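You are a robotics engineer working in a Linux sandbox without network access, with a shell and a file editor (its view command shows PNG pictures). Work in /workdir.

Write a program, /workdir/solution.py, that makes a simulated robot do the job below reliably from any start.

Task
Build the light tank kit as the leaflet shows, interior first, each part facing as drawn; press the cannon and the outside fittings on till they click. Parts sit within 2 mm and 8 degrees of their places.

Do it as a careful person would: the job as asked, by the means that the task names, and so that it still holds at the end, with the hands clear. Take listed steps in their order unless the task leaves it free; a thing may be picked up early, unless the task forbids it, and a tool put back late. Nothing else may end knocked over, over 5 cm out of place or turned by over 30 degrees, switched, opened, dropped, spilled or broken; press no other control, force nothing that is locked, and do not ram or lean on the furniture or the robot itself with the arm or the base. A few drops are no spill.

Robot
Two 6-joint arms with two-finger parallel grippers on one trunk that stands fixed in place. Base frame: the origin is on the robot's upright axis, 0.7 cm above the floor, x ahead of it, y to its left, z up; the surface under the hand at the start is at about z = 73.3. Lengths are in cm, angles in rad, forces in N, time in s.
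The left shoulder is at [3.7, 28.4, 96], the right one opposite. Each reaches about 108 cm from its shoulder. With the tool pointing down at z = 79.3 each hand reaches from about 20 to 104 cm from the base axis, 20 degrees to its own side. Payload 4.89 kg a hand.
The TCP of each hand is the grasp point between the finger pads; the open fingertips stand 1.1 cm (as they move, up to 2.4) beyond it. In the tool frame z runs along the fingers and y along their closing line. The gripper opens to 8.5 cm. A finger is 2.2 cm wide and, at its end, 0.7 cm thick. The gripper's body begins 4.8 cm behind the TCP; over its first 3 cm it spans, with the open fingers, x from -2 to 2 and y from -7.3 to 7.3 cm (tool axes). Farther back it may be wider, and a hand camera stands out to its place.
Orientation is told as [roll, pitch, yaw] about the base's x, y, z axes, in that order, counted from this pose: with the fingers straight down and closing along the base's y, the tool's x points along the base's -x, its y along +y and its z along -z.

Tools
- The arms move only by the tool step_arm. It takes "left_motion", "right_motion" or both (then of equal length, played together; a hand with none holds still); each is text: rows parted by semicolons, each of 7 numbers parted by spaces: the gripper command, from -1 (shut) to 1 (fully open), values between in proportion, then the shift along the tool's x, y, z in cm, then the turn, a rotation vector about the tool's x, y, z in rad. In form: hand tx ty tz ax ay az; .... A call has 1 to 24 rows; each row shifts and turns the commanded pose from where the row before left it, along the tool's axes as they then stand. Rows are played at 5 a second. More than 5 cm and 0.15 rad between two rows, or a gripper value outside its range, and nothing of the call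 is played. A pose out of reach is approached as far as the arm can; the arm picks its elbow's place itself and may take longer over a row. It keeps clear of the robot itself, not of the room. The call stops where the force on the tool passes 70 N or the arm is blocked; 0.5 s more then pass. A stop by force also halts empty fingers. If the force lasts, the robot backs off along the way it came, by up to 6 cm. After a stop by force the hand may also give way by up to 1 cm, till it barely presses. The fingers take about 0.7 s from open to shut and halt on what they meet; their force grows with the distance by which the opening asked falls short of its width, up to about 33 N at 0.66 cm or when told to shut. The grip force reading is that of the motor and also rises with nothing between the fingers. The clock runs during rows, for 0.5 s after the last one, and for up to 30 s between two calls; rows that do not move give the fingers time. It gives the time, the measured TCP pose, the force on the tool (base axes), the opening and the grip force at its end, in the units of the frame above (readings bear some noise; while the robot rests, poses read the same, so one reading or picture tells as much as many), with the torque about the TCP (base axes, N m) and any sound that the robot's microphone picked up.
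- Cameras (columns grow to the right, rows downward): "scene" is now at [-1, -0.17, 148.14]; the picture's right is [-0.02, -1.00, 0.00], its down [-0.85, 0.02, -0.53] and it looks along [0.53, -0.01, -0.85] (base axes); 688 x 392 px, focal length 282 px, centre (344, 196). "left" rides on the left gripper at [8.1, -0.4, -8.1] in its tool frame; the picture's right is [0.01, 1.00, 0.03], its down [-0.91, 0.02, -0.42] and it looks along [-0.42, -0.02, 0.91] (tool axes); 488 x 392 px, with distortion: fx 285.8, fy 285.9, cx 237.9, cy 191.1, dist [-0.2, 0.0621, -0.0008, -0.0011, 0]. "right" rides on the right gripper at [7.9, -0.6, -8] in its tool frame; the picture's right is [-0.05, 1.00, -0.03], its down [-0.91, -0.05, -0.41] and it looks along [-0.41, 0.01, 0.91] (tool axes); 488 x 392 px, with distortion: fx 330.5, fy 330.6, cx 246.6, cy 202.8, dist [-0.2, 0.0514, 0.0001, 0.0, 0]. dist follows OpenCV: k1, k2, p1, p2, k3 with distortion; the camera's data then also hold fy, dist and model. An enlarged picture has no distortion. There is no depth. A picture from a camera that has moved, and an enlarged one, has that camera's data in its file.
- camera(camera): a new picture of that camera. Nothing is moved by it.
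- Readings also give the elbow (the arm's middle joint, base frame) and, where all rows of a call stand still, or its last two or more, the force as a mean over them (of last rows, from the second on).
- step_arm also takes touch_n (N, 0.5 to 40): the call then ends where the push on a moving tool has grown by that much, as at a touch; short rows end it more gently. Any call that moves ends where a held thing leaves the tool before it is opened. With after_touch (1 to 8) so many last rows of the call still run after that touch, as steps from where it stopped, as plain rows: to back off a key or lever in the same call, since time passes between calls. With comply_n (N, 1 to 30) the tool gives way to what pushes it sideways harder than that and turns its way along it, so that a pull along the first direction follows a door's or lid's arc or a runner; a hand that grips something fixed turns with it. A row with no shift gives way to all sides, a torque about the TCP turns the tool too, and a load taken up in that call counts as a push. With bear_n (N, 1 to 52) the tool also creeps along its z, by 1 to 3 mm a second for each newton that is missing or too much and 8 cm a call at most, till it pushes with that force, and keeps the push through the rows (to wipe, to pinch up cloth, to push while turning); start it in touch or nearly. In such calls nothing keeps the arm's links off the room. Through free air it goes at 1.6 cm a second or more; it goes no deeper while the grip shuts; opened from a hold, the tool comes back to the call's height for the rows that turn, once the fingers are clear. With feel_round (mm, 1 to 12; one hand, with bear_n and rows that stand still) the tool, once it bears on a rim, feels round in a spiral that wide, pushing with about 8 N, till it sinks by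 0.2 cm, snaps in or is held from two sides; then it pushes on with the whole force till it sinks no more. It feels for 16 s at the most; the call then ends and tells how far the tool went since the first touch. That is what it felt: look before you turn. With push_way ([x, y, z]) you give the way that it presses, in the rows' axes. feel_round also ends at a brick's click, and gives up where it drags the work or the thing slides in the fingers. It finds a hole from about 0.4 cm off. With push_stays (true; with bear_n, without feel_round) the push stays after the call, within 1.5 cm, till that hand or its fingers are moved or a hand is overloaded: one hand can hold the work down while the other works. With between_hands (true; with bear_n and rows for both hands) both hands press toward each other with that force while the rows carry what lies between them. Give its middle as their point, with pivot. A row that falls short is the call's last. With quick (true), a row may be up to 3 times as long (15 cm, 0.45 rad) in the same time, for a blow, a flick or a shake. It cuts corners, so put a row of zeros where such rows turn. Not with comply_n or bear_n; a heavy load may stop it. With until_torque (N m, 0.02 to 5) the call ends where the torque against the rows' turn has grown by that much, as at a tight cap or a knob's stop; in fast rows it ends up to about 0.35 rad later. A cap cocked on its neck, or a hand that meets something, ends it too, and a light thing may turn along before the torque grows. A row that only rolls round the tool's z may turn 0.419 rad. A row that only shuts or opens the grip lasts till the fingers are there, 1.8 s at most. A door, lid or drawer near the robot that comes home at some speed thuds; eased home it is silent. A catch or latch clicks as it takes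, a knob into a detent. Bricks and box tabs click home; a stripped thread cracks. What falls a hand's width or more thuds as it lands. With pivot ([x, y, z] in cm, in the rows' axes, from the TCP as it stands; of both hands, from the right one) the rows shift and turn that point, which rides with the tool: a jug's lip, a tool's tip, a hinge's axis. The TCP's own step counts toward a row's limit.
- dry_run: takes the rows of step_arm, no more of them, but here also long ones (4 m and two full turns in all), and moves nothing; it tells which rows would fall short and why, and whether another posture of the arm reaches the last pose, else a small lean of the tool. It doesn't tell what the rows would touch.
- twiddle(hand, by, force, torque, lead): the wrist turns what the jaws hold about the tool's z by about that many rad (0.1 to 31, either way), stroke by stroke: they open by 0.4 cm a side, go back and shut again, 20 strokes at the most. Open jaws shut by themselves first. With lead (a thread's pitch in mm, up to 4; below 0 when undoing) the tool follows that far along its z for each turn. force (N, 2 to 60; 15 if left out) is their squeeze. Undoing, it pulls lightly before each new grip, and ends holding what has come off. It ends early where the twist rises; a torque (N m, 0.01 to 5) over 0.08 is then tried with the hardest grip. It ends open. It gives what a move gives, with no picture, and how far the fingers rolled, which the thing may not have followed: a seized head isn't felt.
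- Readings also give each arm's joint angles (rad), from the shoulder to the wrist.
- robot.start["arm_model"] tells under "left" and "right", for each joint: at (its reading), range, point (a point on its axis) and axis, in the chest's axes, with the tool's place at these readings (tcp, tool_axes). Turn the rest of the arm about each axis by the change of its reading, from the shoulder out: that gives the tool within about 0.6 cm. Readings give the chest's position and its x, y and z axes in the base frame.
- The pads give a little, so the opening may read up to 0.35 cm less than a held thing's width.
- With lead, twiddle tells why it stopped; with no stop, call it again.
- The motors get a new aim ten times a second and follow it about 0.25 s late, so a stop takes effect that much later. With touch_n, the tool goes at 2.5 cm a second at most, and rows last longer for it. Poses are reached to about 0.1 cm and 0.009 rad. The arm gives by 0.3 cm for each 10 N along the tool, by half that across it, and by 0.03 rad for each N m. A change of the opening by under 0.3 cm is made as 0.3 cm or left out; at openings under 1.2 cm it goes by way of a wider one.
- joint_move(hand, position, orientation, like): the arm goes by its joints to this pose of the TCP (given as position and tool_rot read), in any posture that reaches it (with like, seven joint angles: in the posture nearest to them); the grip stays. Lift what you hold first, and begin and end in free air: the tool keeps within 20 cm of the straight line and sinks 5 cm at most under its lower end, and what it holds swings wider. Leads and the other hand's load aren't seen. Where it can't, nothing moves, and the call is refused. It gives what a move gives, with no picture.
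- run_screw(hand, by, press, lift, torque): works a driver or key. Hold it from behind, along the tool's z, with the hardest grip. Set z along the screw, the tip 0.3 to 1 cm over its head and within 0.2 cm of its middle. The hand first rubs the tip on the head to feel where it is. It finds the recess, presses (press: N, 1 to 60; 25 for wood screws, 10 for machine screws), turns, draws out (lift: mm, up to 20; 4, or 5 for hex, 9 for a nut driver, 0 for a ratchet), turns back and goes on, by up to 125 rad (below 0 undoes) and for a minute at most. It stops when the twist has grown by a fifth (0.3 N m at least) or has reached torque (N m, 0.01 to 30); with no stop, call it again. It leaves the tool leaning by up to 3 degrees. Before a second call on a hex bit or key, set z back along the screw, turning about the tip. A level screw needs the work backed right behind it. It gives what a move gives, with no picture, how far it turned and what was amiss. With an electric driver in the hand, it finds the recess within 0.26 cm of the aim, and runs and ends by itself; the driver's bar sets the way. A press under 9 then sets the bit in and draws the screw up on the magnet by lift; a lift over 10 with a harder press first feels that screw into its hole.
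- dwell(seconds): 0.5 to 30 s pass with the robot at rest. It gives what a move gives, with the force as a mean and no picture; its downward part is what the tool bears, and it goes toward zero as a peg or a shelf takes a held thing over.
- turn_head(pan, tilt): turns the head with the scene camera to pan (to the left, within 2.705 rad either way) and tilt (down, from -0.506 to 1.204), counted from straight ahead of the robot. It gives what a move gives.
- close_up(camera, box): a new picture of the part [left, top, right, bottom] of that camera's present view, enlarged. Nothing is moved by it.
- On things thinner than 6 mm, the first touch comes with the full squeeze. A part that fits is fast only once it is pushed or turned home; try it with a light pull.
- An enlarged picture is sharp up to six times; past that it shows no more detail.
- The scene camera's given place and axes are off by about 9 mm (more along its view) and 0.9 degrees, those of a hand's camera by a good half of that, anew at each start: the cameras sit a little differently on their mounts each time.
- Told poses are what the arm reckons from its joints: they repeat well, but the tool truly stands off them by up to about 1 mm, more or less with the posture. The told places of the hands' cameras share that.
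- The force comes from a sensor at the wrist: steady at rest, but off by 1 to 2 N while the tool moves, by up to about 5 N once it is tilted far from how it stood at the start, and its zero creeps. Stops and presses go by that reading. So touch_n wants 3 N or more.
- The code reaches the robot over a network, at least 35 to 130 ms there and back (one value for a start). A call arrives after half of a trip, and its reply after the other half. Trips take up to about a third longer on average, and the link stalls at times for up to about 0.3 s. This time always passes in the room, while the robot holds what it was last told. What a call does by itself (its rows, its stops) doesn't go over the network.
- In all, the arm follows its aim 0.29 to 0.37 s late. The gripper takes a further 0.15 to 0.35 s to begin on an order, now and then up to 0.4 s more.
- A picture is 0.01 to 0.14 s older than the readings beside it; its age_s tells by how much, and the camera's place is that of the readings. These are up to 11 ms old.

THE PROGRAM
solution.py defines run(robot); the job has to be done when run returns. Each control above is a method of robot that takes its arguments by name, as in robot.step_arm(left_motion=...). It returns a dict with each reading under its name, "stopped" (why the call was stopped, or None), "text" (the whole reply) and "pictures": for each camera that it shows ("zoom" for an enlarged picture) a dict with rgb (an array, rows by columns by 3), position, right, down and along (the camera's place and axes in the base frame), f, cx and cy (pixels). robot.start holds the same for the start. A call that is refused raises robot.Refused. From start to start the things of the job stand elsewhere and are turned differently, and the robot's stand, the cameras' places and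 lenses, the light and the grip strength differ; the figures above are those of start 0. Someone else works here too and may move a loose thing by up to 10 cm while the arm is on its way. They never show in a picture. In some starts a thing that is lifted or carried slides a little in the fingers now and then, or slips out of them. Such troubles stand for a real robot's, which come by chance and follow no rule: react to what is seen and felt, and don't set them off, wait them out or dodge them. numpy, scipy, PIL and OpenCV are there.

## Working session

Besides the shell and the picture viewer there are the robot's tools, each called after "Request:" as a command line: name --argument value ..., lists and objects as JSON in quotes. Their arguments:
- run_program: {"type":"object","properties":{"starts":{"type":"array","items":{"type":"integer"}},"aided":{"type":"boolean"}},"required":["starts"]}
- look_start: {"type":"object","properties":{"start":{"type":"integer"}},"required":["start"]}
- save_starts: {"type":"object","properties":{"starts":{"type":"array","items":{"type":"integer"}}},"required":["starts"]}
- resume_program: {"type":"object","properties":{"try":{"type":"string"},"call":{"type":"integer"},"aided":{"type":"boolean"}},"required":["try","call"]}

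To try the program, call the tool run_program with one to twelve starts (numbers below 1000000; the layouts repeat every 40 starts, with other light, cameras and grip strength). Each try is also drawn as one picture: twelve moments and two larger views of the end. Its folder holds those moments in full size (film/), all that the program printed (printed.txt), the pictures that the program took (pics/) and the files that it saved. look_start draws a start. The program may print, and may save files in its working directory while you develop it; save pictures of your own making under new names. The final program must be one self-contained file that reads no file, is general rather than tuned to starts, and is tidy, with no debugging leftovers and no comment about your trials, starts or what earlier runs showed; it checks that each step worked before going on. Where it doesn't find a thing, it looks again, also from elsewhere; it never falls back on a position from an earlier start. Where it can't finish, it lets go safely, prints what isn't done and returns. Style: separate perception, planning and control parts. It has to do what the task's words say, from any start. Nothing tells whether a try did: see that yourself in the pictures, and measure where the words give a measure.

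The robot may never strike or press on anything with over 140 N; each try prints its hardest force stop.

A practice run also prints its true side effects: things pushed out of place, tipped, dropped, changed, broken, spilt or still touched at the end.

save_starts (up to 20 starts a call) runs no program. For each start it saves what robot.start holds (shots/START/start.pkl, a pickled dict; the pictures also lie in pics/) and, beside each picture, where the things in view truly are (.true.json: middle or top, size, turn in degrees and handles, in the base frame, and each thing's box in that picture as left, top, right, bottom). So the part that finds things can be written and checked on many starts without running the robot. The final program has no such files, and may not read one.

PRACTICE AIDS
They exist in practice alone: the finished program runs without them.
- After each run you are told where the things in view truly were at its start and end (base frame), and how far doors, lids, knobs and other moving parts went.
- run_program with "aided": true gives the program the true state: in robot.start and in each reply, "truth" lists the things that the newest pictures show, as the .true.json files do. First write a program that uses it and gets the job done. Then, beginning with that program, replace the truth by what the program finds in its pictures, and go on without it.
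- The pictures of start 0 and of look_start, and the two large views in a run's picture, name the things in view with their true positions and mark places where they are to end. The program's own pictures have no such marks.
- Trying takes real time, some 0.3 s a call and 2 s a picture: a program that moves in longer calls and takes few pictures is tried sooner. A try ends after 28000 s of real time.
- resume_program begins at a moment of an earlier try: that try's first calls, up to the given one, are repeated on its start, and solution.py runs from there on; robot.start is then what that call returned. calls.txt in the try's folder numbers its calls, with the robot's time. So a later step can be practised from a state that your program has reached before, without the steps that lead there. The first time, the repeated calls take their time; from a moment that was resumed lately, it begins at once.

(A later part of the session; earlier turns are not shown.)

View /workdir/dev/v/a.png

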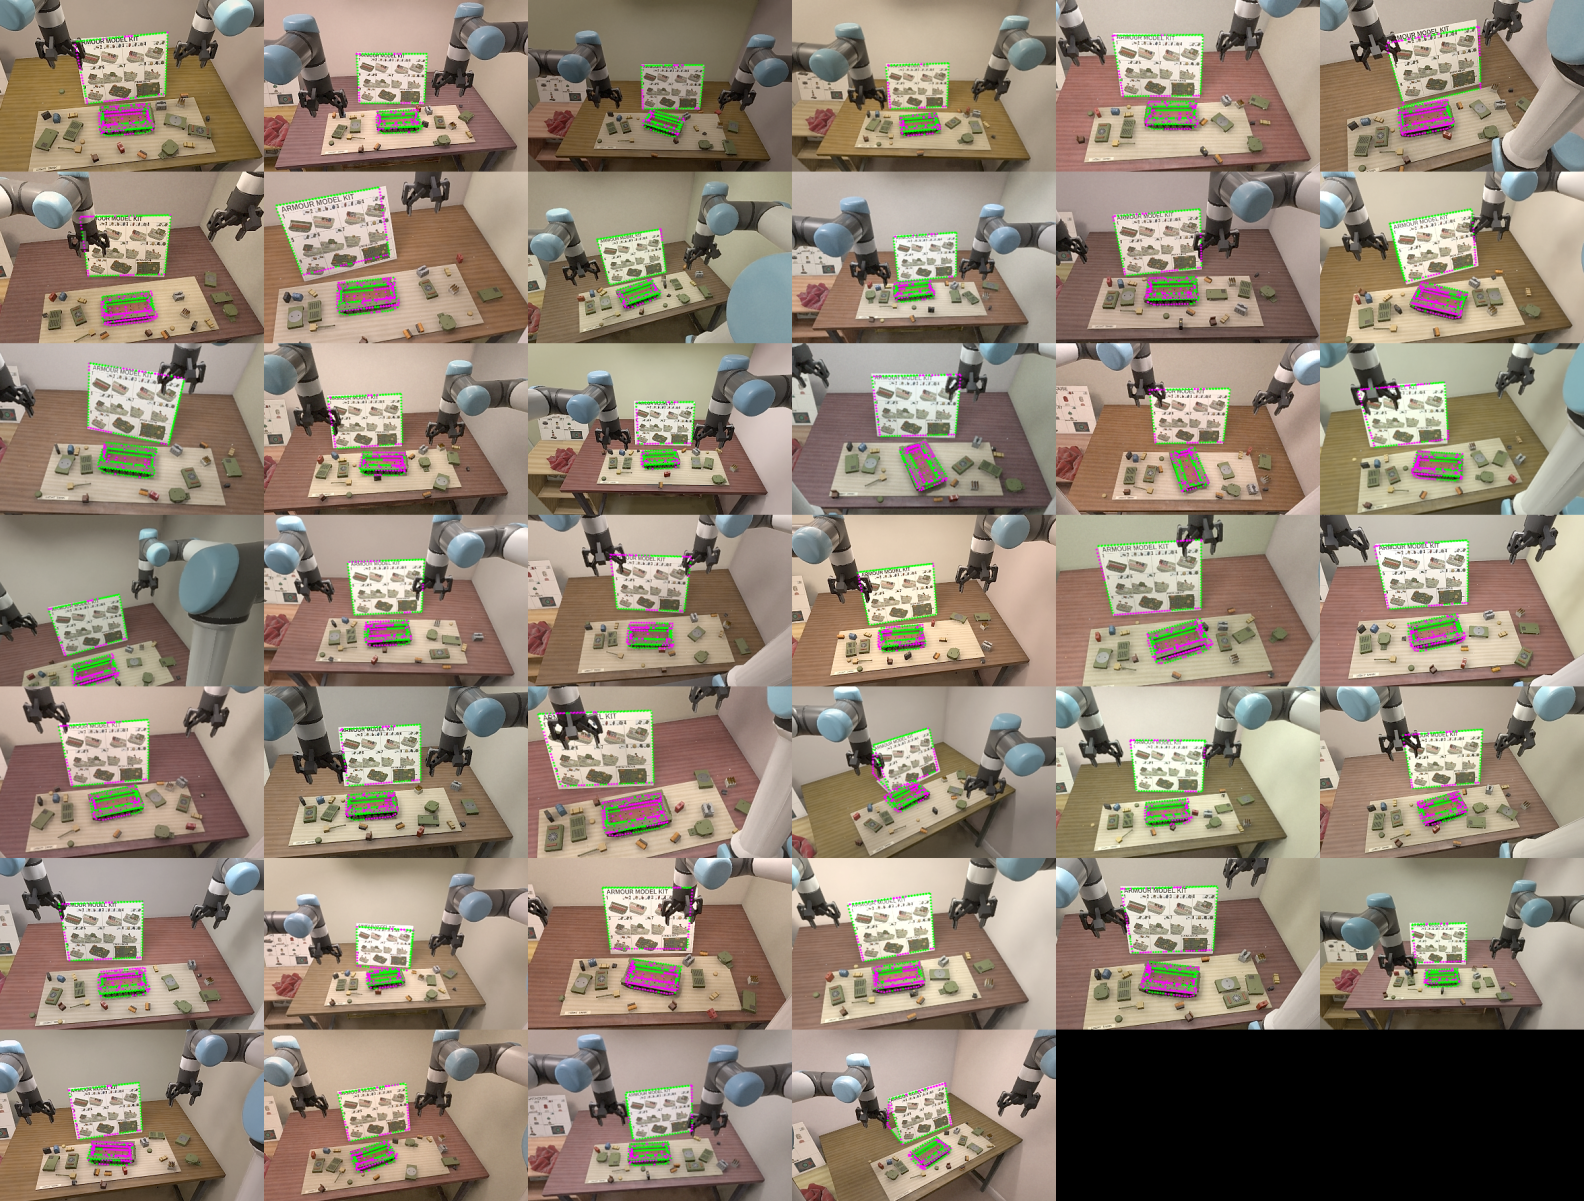

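```bash
cd /workdir; ls dev dev/src; wc -l dev/src/*.py
```

```text
dev:
base0.py
cal0.pkl
exp1.py
exp2.py
fitshapes.py
lib.py
poses0.pkl
scales.npy
scene_err.pkl
shapes.tmpl
shapes0.tmpl
shapes1.tmpl
src
t1.py
t10.py
t11.py
t12.py
t2.py
t3.py
t4.py
t5.py
t6.py
t7.py
t8.py
t9.py
util.py
v

dev/src:
a_geometry.py
b_solids.py
c_shapes.py
d_kit.py
e_robot.py
f_fitting.py
g_finding.py
  247 dev/src/a_geometry.py
   37 dev/src/b_solids.py
  139 dev/src/c_shapes.py
  107 dev/src/d_kit.py
   86 dev/src/e_robot.py
  198 dev/src/f_fitting.py
  194 dev/src/g_finding.py
 1008 total
```

```bash
cd /workdir/dev; cat src/a_geometry.py src/b_solids.py
```

```text
"""Builds the light tank kit with two arms.

Sections: geometry, shapes, perception, planning, control and the job itself.
Lengths are in cm and angles in rad; a pose is a 4 x 4 matrix in the base frame.
"""
import itertools
from collections import namedtuple
from dataclasses import dataclass, field
from functools import cached_property, lru_cache

import cv2
import numpy as np
from scipy.spatial import ConvexHull
from scipy.spatial.transform import Rotation

# ======================================================================================
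# Geometry
# ======================================================================================

X, Y, Z = np.eye(3)


def unit(v):
    v = np.asarray(v, float)
    return v / np.maximum(np.linalg.norm(v, axis=-1, keepdims=True), 1e-12)


def turn(vector):
    """The rotation matrix of a rotation vector."""
    return cv2.Rodrigues(np.asarray(vector, float))[0]


def turn_vector(rotation):
    return Rotation.from_matrix(rotation[:3, :3]).as_rotvec()


def turn_between(a, b):
    """The rotation vector of the shortest turn that takes direction a to direction b."""
    axis = np.cross(a, b)
    angle = np.arctan2(np.linalg.norm(axis), np.dot(a, b))
    if angle > np.pi - 1e-6:
        axis = np.cross(a, X if abs(a[0]) < 0.7 else Y)
    return unit(axis) * angle


def pose(rotation=None, place=(0, 0, 0)):
    result = np.eye(4)
    if rotation is not None:
        result[:3, :3] = rotation
    result[:3, 3] = place
    return result


def shift(vector):
    return pose(None, vector)


def inverse(frame):
    return pose(frame[:3, :3].T, -frame[:3, :3].T @ frame[:3, 3])


def apply(frame, points):
    return np.asarray(points) @ frame[:3, :3].T + frame[:3, 3]


def turned_about(point, vector):
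    """The motion that turns by a rotation vector about a point."""
    rotation = turn(vector)
    return pose(rotation, point - rotation @ point)


def heading(direction):
    return np.arctan2(direction[1], direction[0])


def wrap(angle):
    return (angle + np.pi) % (2 * np.pi) - np.pi


def beads(a, b, spacing):
    """Evenly spread points from a to b, no farther apart than the spacing."""
    return np.linspace(a, b, int(np.linalg.norm(np.subtract(b, a)) / spacing) + 2)


def grid(xs, ys):
    """All pairs of two ranges, as a (len(xs), len(ys), 2) array."""
    return np.stack(np.meshgrid(xs, ys, indexing='ij'), -1)


class Solid:
    """A convex piece in one paint: the hull of some points. Smooth ones show only sharp creases."""

    def __init__(self, paint, points, smooth=False):
        self.paint, self.smooth = paint, smooth
        self.points = np.asarray(points, float)

    def moved(self, frame):
        return Solid(self.paint, apply(frame, self.points), self.smooth)

    def at(self, x=0.0, y=0.0, z=0.0):
        return self.moved(shift([x, y, z]))

    def facets(self):
        """Face planes, and edges as (point, point, face, face)."""
        hull = ConvexHull(self.points)
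        same = np.abs(hull.equations[:, None] - hull.equations[None]).max(2) < 1e-5
        firsts, face = np.unique(same.argmax(1), return_inverse=True)
        edges = [(corners[k - 1], corners[k - 2], face[i], face[j])
                 for i, corners in enumerate(hull.simplices)
                 for k, j in enumerate(hull.neighbors[i]) if face[i] < face[j]]
        return hull.equations[firsts], np.array(edges)


class Shape:
    """A rigid thing made of convex solids."""

    CREASE, SHARP_CREASE = np.cos(np.radians([25, 62]))

    def __init__(self, solids):
        self.solids, self.paints = solids, [solid.paint for solid in solids]
        self.planes, edges, normals, limits, count = [], [], [], [], 0
        for solid in solids:
            planes, solid_edges = solid.facets()
            self.planes.append(planes)
            edges.append(solid_edges[:, :2] + count)
            normals.append(planes[solid_edges[:, 2:], :3])
            limits += [self.SHARP_CREASE if solid.smooth else self.CREASE] * len(solid_edges)
            count += len(solid.points)
        self.points = np.vstack([solid.points for solid in solids])
        self.edges = np.vstack(edges)
        self.edge_normals = np.vstack(normals)
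        self.creased = (self.edge_normals[:, 0] * self.edge_normals[:, 1]).sum(1) < limits
        self.bounds = np.array([[solid.points.min(0), solid.points.max(0)] for solid in solids])
        self.low, self.high = self.points.min(0), self.points.max(0)
        self.middle = (self.low + self.high) / 2
        self.radius = np.linalg.norm(self.high - self.low) / 2

    def scaled(self, factor):
        return Shape([Solid(s.paint, s.points * factor, s.smooth) for s in self.solids])

    @cached_property
    def skeleton(self):
        """Points along its edges, a few millimetres apart."""
        points = np.vstack([beads(a, b, 0.3) for a, b in self.points[self.edges]])
        return points[np.unique(np.round(points / 0.4), axis=0, return_index=True)[1]]

    @cached_property
    def centre_of_mass(self):
        volumes = [ConvexHull(solid.points).volume for solid in self.solids]
        return np.average(self.bounds.mean(1), axis=0, weights=volumes)

    def cast(self, eye, rays):
        """For unit rays from the eye: distance to the first hit, its solid (or -1) and normal."""
        distance = np.full(len(rays), np.inf)
        solid = np.full(len(rays), -1)
        normal = np.zeros((len(rays), 3))
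        middles = self.bounds.mean(1) - eye
        radii = np.linalg.norm(self.bounds[:, 1] - self.bounds[:, 0], axis=1) / 2
        near = (middles @ rays.T) ** 2 > ((middles ** 2).sum(1) - radii ** 2)[:, None]
        for index in np.flatnonzero(near.any(1)):
            planes, which = self.planes[index], np.flatnonzero(near[index])
            slope = planes[:, :3] @ rays[which].T + 1e-12
            along = -(planes[:, :3] @ eye + planes[:, 3])[:, None] / slope
            entries = np.where(slope < 0, along, -np.inf)
            enter = entries.max(0)
            leave = np.where(slope > 0, along, np.inf).min(0)
            hit = (enter < leave) & (enter > 0) & (enter < distance[which])
            which = which[hit]
            distance[which], solid[which] = enter[hit], index
            normal[which] = planes[entries[:, hit].argmax(0), :3]
        return distance, solid, normal

    def distance(self, points, limit):
        """How far the points are from the shape at least, up to a limit; below 0 inside it."""
        result = np.full(len(points), float(limit))
        near = ((points[None] > self.bounds[:, :1] - limit)
                & (points[None] < self.bounds[:, 1:] + limit)).all(2)
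        for index in np.flatnonzero(near.any(1)):
            planes, which = self.planes[index], near[index]
            outside = (points[which] @ planes[:, :3].T + planes[:, 3]).max(1)
            result[which] = np.minimum(result[which], outside)
        return result

    def outline(self, eye, spacing, aside, wanted=None):
        """Points on the edges that show from the eye, their directions and how plainly they show.

        An edge shows if the surfaces a little aside of it differ in paint, slope or depth.
        """
        start, end = self.points[self.edges[:, 0]], self.points[self.edges[:, 1]]
        facing = np.einsum('efk,ek->ef', self.edge_normals, eye - start) > 0
        shown = np.flatnonzero((facing[:, 0] != facing[:, 1]) | (self.creased & facing.all(1)))
        start, span = start[shown], (end - start)[shown]
        length = np.linalg.norm(np.cross(span, unit(start - eye)), axis=1)
        ends = np.cumsum(length)
        stops = np.arange(spacing / 2, ends[-1], spacing)
        edge = np.searchsorted(ends, stops)
        share = 1 - (ends[edge] - stops) / length[edge]
        points, tangents = start[edge] + share[:, None] * span[edge], unit(span[edge])
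        if wanted:
            chosen = wanted(points)
            points, tangents = points[chosen], tangents[chosen]
        across = unit(np.cross(tangents, points - eye)) * aside
        rays = unit(np.vstack([points, points + across, points - across]) - eye)
        depth, solid, normal = (a.reshape(3, len(points), *a.shape[1:]) for a in self.cast(eye, rays))
        depth = np.minimum(depth, 1e4)
        paint = np.array([self.paints.index(p) for p in self.paints] + [-1])[solid]
        plain = np.select([paint[1] != paint[2], (normal[1] * normal[2]).sum(1) < self.CREASE,
                           np.abs(depth[1] - depth[2]) > 0.3 + 8 * aside], [1.0, 0.6, 0.3], 0.0)
        keep = (plain > 0) & (depth[0] > np.linalg.norm(points - eye, axis=1) - 0.03)
        keep &= solid[1:].max(0) >= 0
        return points[keep], tangents[keep], plain[keep]


@dataclass(eq=False)
class Body:
    """A shape at a pose."""
    shape: Shape
    pose: np.ndarray

    @cached_property
    def middle(self):
        return apply(self.pose, self.shape.middle)

    @property
    def points(self):
        return apply(self.pose, self.shape.points)

    def moved(self, motion):
        return Body(self.shape, motion @ self.pose)

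    def cast(self, eye, rays):
        return self.shape.cast(apply(inverse(self.pose), eye), rays @ self.pose[:3, :3])

    def hides(self, eye, points):
        """Which of the points it hides from the eye."""
        reach = np.linalg.norm(points - eye, axis=1)
        return self.cast(eye, unit(points - eye))[0] < reach - 0.05

    def distance(self, points, limit):
        return self.shape.distance(apply(inverse(self.pose), points), limit)

    def is_near(self, point, limit):
        """Whether the point lies within a limit of the body's bounding box."""
        local = (point - self.pose[:3, 3]) @ self.pose[:3, :3]
        return bool(((local > self.shape.low - limit) & (local < self.shape.high + limit)).all())


# ======================================================================================
# Shapes: the kit at its nominal size (x forward, z up, a part's foot at z = 0)
# ======================================================================================

SIDES = (-1, 1)


def block(paint, x, y, z):
    """A box; each extent is a (low, high) pair or a half width."""
    spans = [(-e, e) if np.isscalar(e) else e for e in (x, y, z)]
    return Solid(paint, list(itertools.product(*spans)))


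def cushion(paint, x, y, z, radius):
    """A box with rounded edges."""
    corners = block(paint, x, y, z).points
    outward = np.sign(corners - corners.mean(0))
    octant = unit([d for d in itertools.product(range(4), repeat=3) if sum(d) == 3])
    return Solid(paint, (corners[:, None] + radius * outward[:, None] * (octant - 1)).reshape(-1, 3), True)


def lathe(paint, profile, axis=Z, facets=24):
    """A body of revolution from (radius, place along the axis) pairs."""
    angles = np.arange(facets) * 2 * np.pi / facets
    points = [(r * np.cos(a), r * np.sin(a), h) for r, h in profile for a in angles]
    return Solid(paint, points, True).moved(pose(turn(turn_between(Z, axis))))


def rod(paint, radius, low, high, axis=Z, facets=24):
    return lathe(paint, [(radius, low), (radius, high)], axis, facets)


def wedge(paint, section, y):
    """A section in x and z, drawn out along y."""
    return Solid(paint, [(a, b, c) for a, c in section for b in ((-y, y) if np.isscalar(y) else y)])
```

```bash
cd /workdir/dev; cat src/c_shapes.py src/d_kit.py src/e_robot.py
```

```text
def peg(x, y, z, paint='green'):
    return lathe(paint, [(0.25, 0), (0.25, 0.38), (0.1, 0.6)], facets=12).at(x, y, z)


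def hull_solids():
    top, floor = 4.4, 1.69
    solids = [block('primer', 10.55, 3.54, (1.0, floor)),
              wedge('green', [(11.2, 1.0), (11.2, top), (12.38, 3.03)], 4.61)]
    for side in SIDES:
        solids += [block('green', (side * 10.55, side * 11.2), 4.61, (1.0, top)),
                   block('green', 10.55, (side * 3.54, side * 4.61), (1.0, top)),
                   block('lining', (side * 10.55, side * (10.55 - 0.005)), 3.54, (floor, top)),
                   block('lining', 10.55, (side * 3.54, side * (3.54 - 0.005)), (floor, top)),
                   block('green', 11.79, (side * 4.61, side * 6.8), (4.05, top)),
                   wedge('track', [(-8.8, 0), (8.8, 0), (11.6, 2.2), (11.4, 3.6), (-11.4, 3.6), (-11.6, 2.2)],
                         (side * 4.8, side * 6.6))]
        solids += [peg(x, side * 4.1, top) for x in (-8.56, -3.21, 2.39, 8.3)]
        solids += [peg(x, side * 5.8, top) for x in (-8.91, -7.11, 1.09, 3.7)]
        solids += [peg(x, side * y, floor - 0.05, 'steel') for x, y in (
            (-9.3, 0.8), (-7.31, 1.2), (-3.71, 1.15), (1.49, 0.9), (5.49, 0.7), (8.68, 1.0))]
    return solids


def gearbox_solids():
    return [block('blue', 1.3, 1.7, (0, 2.02)), rod('blue', 1.2, -1.7, 1.7, Y).at(z=2.2),
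            *(rod('steel', 1.29, -0.08, 0.08, Y).at(y=y, z=2.2) for y in (-1.2, 0, 1.2))]


def seat_solids():
    return [block('iron', 1.2, 1.3, (0, 1.4)),
            cushion('leather', (-0.67, 1.2), 1.2, (1.4, 2.1), 0.26),
            cushion('leather', (-1.2, -0.6), 1.2, (1.4, 3.7), 0.26)]


def shell_bin_solids():
    shell = lathe('brass', [(0.33, 2.1), (0.33, 2.89), (0.05, 3.7)], facets=12)
    return [block('lining', 1.7, 1.6, (0, 2.1)),
            *(shell.at(x, y) for x in (-1.2, -0.4, 0.4, 1.2) for y in (-1.1, 0, 1.1))]


def engine_solids():
    solids = [block('grey', 2.4, 1.7, (0, 2.4)), rod('black', 0.8, 3.38, 3.8),
              rod('black', 0.51, 2.4, 3.38, facets=12)]
    for side in SIDES:
        solids.append(cushion('grey', 2.2, (side * 0.52, side * 1.68), (2.4, 3.55), 0.2))
        pipe = lathe('iron', [(0.03, 1.6), (0.13, 1.8), (0.13, 2.7), (0.03, 2.9)], facets=12)
        solids += [pipe.at(x, side * 1.78) for x in (-1.6, -0.5, 0.5, 1.6)]
    return solids


def radiator_solids():
    return [block('black', 0.7, 1.8, (0, 3.5)), rod('brass', 0.3, 3.5, 3.75),
            *(block('steel', 0.75, 0.045, (0.5, 3.1)).at(y=0.3 * k) for k in range(-5, 6))]


def fuel_cell_solids():
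    return [block('red', 0.8, 1.8, (0, 3.4)), rod('black', 0.35, 3.4, 3.7),
            *(block('steel', 0.82, 0.125, (0, 3.42)).at(y=side * 1.1) for side in SIDES)]


def rails(x):
    return [block('green', x, (side * 3.5, side * 4.7), (0, 1.2)) for side in SIDES]


def nose_deck_solids():
    plate = wedge('green', [(-2.9, 1.2), (-2.9, 1.8), (1.99, 1.8), (2.9, 1.2)], 4.7)
    lamp = lathe('glass', [(0.37, 2.9), (0.32, 3.02), (0.15, 3.12)], X, 12)
    return [plate, *rails(2.9), block('green', (2.3, 2.9), 3.5, (0, 1.2)), peg(0.5, 2.9, 1.8),
            *(lamp.at(y=side * 3.6, z=0.68) for side in SIDES),
            *(block('iron', 0.22, (-4.0, -2.08), (1.8, 1.94)).at(x=-0.07 + 0.6 * k) for k in range(4))]


def turret_deck_solids():
    return [block('green', 2.9, 4.7, (1.2, 1.8)), *rails(2.9),
            rod('steel', 2.7, 1.8, 1.81, facets=48), peg(-1.2, 0, 1.8), peg(1.4, 0, 1.8)]


def grille_deck_solids():
    solids = [block('green', 2.6, 4.7, (1.2, 1.8)), *rails(2.6)]
    for side in SIDES:
        span = (side * 0.6, side * 3.8)
        solids.append(block('black', 2.0, span, (1.8, 1.81)))
        solids += [block('green', 0.08, span, (1.8, 1.94)).at(x=0.403 * k) for k in range(-5, 6)]
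    return solids


def exhaust_deck_solids():
    plate = wedge('green', [(-2.65, 1.2), (-2.15, 1.8), (2.65, 1.8), (2.65, 1.2)], 4.7)
    spoke = block('steel', 1.7, 0.075, (1.8, 1.9))
    return [plate, *rails(2.65), block('green', (-2.65, -2.05), 3.5, (0, 1.2)),
            rod('black', 1.7, 1.8, 1.81, facets=36).at(x=0.25),
            *(spoke.moved(pose(turn(Z * k * np.pi / 6), (0.25, 0, 0))) for k in range(6)),
            *(rod('rust', 0.45, -1.45, 1.75, X).at(y=side * 3.2, z=2.1) for side in SIDES)]


def turret_solids():
    corners = [(x, side * y) for side in SIDES
               for x, y in ((-3.26, 1.78), (-2.3, 2.76), (1.51, 2.76), (2.79, 1.59))]
    return [Solid('green', [(x, y, z) for x, y in corners for z in (0.72, 2.67)]),
            block('green', 2.3, 1.8, (0, 0.72)), block('green', (2.0, 5.19), 1.4, (0.03, 0.6)),
            peg(-1.2, 0.91, 2.7), peg(0.6, -1.69, 2.7), peg(1.7, -1.69, 2.7),
            *(peg(4.0, side * 0.65, 0.6) for side in SIDES)]


def cannon_solids():
    barrel = [rod('tan', 0.45, 1.15, 1.85, X), rod('green', 0.26, 1.85, 7.85, X),
              rod('iron', 0.31, 7.85, 8.45, X)]
    return [block('tan', 1.15, 1.3, (0, 1.8)), *(piece.at(z=1.12) for piece in barrel)]


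def cupola_solids():
    window = block('black', (1.3, 1.41), 0.24, (0.55, 0.86))
    return [lathe('green', [(1.35, 0), (1.35, 1.11), (1.05, 1.45), (0.5, 1.6)], facets=32),
            *(window.moved(pose(turn(Z * k * np.pi / 4))) for k in range(8))]


def searchlight_solids():
    return [block('black', 1.1, 0.6, (0, 0.8)),
            lathe('black', [(0.5, -0.9), (0.7, -0.5), (0.7, 0.92)], X).at(z=1.4),
            lathe('glass', [(0.6, 0.92), (0.3, 1.04)], X).at(z=1.4)]


def hatch_solids():
    return [lathe('tan', [(1.05, 0), (1.05, 0.91), (0.8, 1.2), (0.4, 1.3)], facets=36)]


def crate_solids():
    return [block('tan', 2.23, 0.92, (0, 1.53)),
            *(block('iron', 0.16, 0.98, (0.8, 1.57)).at(x=side * 1.2) for side in SIDES)]


def drum_solids():
    return [block('iron', 1.6, 0.8, (0, 0.8)), rod('orange', 0.85, -1.8, 1.8, X).at(z=1.6)]


def leaflet_solids():
    return [wedge('paper', [(-12.6, 0), (12.6, 0), (0.1, 26.9), (-0.1, 26.9)], 21)]


# How each paint looks from above, against the kit's green, as logarithms of red over green,
# blue over green and brightness.
PAINTS = {'green': (0, 0, 0), 'black': (0.05, 0.25, -0.55), 'blue': (-0.18, 0.52, 0.03),
          'brass': (0.3, -0.5, 0), 'glass': (0.05, 0.25, 0.5), 'grey': (0.04, 0.32, 0.27),
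          'iron': (0.14, 0.26, -0.5), 'leather': (0.35, 0.16, -0.25), 'lining': (0.15, 0.23, 0.2),
          'primer': (0.51, 0.2, -0.3), 'red': (0.73, 0.19, -0.33), 'rust': (0.4, 0.08, -0.25),
          'steel': (0.07, 0.3, 0.1), 'tan': (0.2, -0.07, 0.35), 'track': (0.07, 0.15, -0.8),
          'orange': (0.49, -0.19, 0), 'paper': (0.05, 0.33, 0.9)}


@dataclass(frozen=True)
class Kind:
    """A kind of part. Its seats are places in the hull's frame, where it faces as the hull does."""
    name: str
    solids: callable
    seats: tuple
    symmetry: int = 1     # in how many turns about its upright axis it looks the same
    clicks: bool = False
    rivets: tuple = ()    # the first and last rivet's x, where only they show which way it faces


# In the leaflet's order of steps.
KINDS = (Kind('gearbox', gearbox_solids, ((8.7, 0, 1.65),), symmetry=2),
         Kind('seat', seat_solids, ((5.5, 0, 1.65),)),
         Kind('shell bin', shell_bin_solids, ((1.5, 0, 1.65),), symmetry=2),
         Kind('engine', engine_solids, ((-3.7, 0, 1.65),), symmetry=2),
         Kind('radiator', radiator_solids, ((-7.3, 0, 1.65),), symmetry=2),
         Kind('fuel cell', fuel_cell_solids, ((-9.3, 0, 1.65),), symmetry=2),
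         Kind('nose deck', nose_deck_solids, ((8.3, 0, 4.4),)),
         Kind('turret deck', turret_deck_solids, ((2.4, 0, 4.4),), rivets=(-2.1, 1.7)),
         Kind('exhaust deck', exhaust_deck_solids, ((-8.55, 0, 4.4),)),
         Kind('grille deck', grille_deck_solids, ((-3.2, 0, 4.4),), rivets=(-1.8, 1.4)),
         Kind('turret', turret_solids, ((2.5, 0, 6.2),)),
         Kind('cannon', cannon_solids, ((6.5, 0, 6.8),), clicks=True),
         Kind('searchlight', searchlight_solids, ((3.65, -1.7, 8.9),), clicks=True),
         Kind('cupola', cupola_solids, ((1.3, 0.9, 8.9),), symmetry=8, clicks=True),
         Kind('hatch', hatch_solids, ((8.8, 2.9, 6.2),), symmetry=12, clicks=True),
         Kind('crate', crate_solids, ((2.4, 5.8, 4.4), (2.4, -5.8, 4.4)), symmetry=2, clicks=True),
         Kind('drum', drum_solids, ((-8.0, 5.8, 4.4), (-8.0, -5.8, 4.4)), symmetry=2, clicks=True))


@dataclass(eq=False)
class Part:
    kind: Kind
    shape: Shape
    seat: np.ndarray      # its pose in the hull's frame once it is built in
    body: Body = None     # where it lies loose, if that is known
    built_in: bool = False


@dataclass(eq=False)
class World:
    """What is known of the work place. The table's x points away from the robot."""
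    table: Body
    board: Body
    leaflet: Body
    tank: Body            # the hull with all that is built in so far
    size: float = 1.0     # the kit's size over its nominal size
    parts: list = field(default_factory=list)

    @property
    def level(self):
        """The height of the board's top."""
        return self.board.pose[2, 3]

    def loose(self, without=None):
        return [part.body for part in self.parts if part.body and part is not without]

    def things(self, without=None):
        return [self.tank, self.leaflet, *self.loose(without)]

    def obstacles(self, without=None):
        return [self.table, self.board, surroundings(self.table), *self.things(without)]

    def ground(self, points):
        """The height of the board or the table under each of the points."""
        flat = np.column_stack([points[:, :2], np.full(len(points), self.level - 0.1)])
        return np.where(self.board.distance(flat, 0.1) < 0, self.level, self.table.pose[2, 3])

    def build_in(self, part):
        solids = self.tank.shape.solids + [solid.moved(part.seat) for solid in part.shape.solids]
        self.tank = Body(Shape(solids), self.tank.pose)
        part.body, part.built_in = None, True


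@lru_cache
def surroundings(table):
    """What stands round the table: walls behind and to the right, a side table and a strip lamp."""
    (front, right, _), (back, left, _) = table.shape.low, table.shape.high
    return Body(Shape([block('grey', (back, back + 50), 200, (-80, 150)),
                       block('grey', 200, (right - 50, right), (-80, 150)),
                       block('grey', (front + 10, back), (left + 1, left + 80), (-80, 20)),
                       block('grey', (front + 15, back), (right, left), (72, 150))]), table.pose)


def resting_turns(shape, symmetry):
    """The rotations in which a shape is likely to lie, upright first."""
    faces = ConvexHull(shape.points - shape.centre_of_mass).equations
    downs = (Y, Z) if symmetry > 2 else (Y, X, Z) if symmetry == 2 else (Y, -Y, X, -X, Z)
    result = [np.eye(3)]
    for down in downs:
        near = faces[faces[:, :3] @ down > 0.9]
        if len(near) and -near[:, 3].max() < 1.35 * shape.centre_of_mass[2] + 0.3:
            result.append(turn(turn_between(near[near[:, 3].argmax(), :3], -Z)))
    return result


# ======================================================================================
# Shapes: the robot
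# ======================================================================================

OUTWARD = {'left': 1, 'right': -1}
DOWN = np.diag([-1.0, 1.0, -1.0])    # the tool's axes when its fingers point straight down
WIDEST = 8.5
UPPER_ARM, FOREARM, WRIST_OFFSET, WRIST_LINK, TOOL_LENGTH = 42.5, 39.2, 13.4, 10.0, 24.2
TRUNK = Body(Shape([block('black', (-20, 16), 53, (0, 81))]), np.eye(4))

Posture = namedtuple('Posture', 'azimuth stretch roll limbs')


def posture(side, tool):
    """How the arm stands for a tool pose, or None if it can't.

    Stretch is the cosine of the elbow's angle; limbs are (end, end, radius), the upper arm first.
    """
    base = np.array([6.0, 42.0 * OUTWARD[side], 96.0])
    along = tool[:3, 2]
    wrist = tool[:3, 3] - TOOL_LENGTH * along
    distance = np.linalg.norm((wrist - base)[:2])
    if distance < WRIST_OFFSET + 2:
        return None
    azimuth = heading(wrist - base) + OUTWARD[side] * np.arcsin(WRIST_OFFSET / distance)
    ahead, left = turn(Z * azimuth).T[:2]
    inward, link = -OUTWARD[side] * left, unit(np.cross(along, left))
    hinge = wrist - WRIST_LINK * link
    forward, upward = (hinge - base) @ ahead, hinge[2] - base[2]
    stretch = (forward ** 2 + upward ** 2 - UPPER_ARM ** 2 - FOREARM ** 2) / (2 * UPPER_ARM * FOREARM)
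    roll = np.arctan2(np.cross(link, tool[:3, 0]) @ along, -link @ tool[:3, 0])
    if not -0.94 < stretch < 0.98 or abs(roll) > 2.98:
        return None
    rise = np.arctan2(upward, forward) + np.arctan2(np.sqrt(1 - stretch ** 2), UPPER_ARM / FOREARM + stretch)
    elbow = base + UPPER_ARM * (np.cos(rise) * ahead + np.sin(rise) * Z)
    limbs = [(base + 13.8 * inward, elbow + 13.8 * inward, 5.5),
             (elbow + 2 * inward, elbow + 14 * inward, 5.5),
             (elbow + 0.7 * inward, hinge - 12.7 * inward, 4.0),
             (hinge - 14.7 * inward, hinge, 4.0),
             (hinge - link, wrist + link, 4.0),
             (wrist - 2 * along, wrist + 14 * along, 4.3),
             (*apply(tool, [(3, 0, -13), (8.5, 0, -9.3)]), 2.4)]
    return Posture(azimuth, stretch, roll, limbs)


def fingertip(opening):
    """How far the fingertips stand beyond the TCP."""
    return np.sqrt(5.75 ** 2 - (opening / 2 - 0.55) ** 2) - 3.3


def finger_pieces(opening):
    """A finger's pad and links, each as a half width and an outline in the tool's y and z."""
    y, z = opening / 2, fingertip(opening)
    crank = (5.6 + 0.14 * opening, -6.6 - 0.28 * opening)
    return [(1.1, [(y, z), (y + 0.72, z), (y + 0.72, z - 3.75), (y, z - 3.75)]),
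            (0.75, [(y + 0.7, z - 0.5), (y + 1.35, z - 0.9), (y + 3.05, z - 4.9), (y + 0.1, z - 4.9)]),
            (1.95, [(y + 0.1, z - 4.3), (y + 0.75, z - 3.75), (y + 1.4, z - 4.3), (2.0, -7.9), (0.6, -7.9)]),
            (1.4, [(y + 1.5, z - 4.6), (y + 3.05, z - 4.9), crank, (3.0, -8.9)])]


@lru_cache
def gripper_shape(opening):
    return Shape([Solid('black', [(x, side * y, z) for y, z in outline for x in (-half, half)])
                  for half, outline in finger_pieces(opening) for side in SIDES])


@lru_cache
def gripper_points(*openings):
    """Points all over the fingers at each of the openings, and on the palm."""
    points = [(x, y, -6.0) for x in (-2, 0, 2) for y in (-2, 0, 2)]
    for half, outline in itertools.chain(*map(finger_pieces, openings)):
        fine = half < 1.2
        for a, b in zip(outline, outline[1:] + outline[:1]):
            points += [(x, side * y, z) for y, z in beads(a, b, 0.5 if fine else 1.5)[1:]
                       for x in beads(-half, half, 0.8 if fine else 2) for side in SIDES]
    return np.array(points)


def arm_bodies(side, tool, opening):
    """The arm and its gripper, as things that hide or hinder."""
    stance = posture(side, tool)
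    limbs = [rod('grey', radius + 0.5, -radius, np.linalg.norm(b - a) + radius, unit(b - a), 8).at(*a)
             for a, b, radius in (stance.limbs if stance else [])]
    return [Body(gripper_shape(round(opening, 1)), tool)] + ([Body(Shape(limbs), np.eye(4))] if limbs else [])
```

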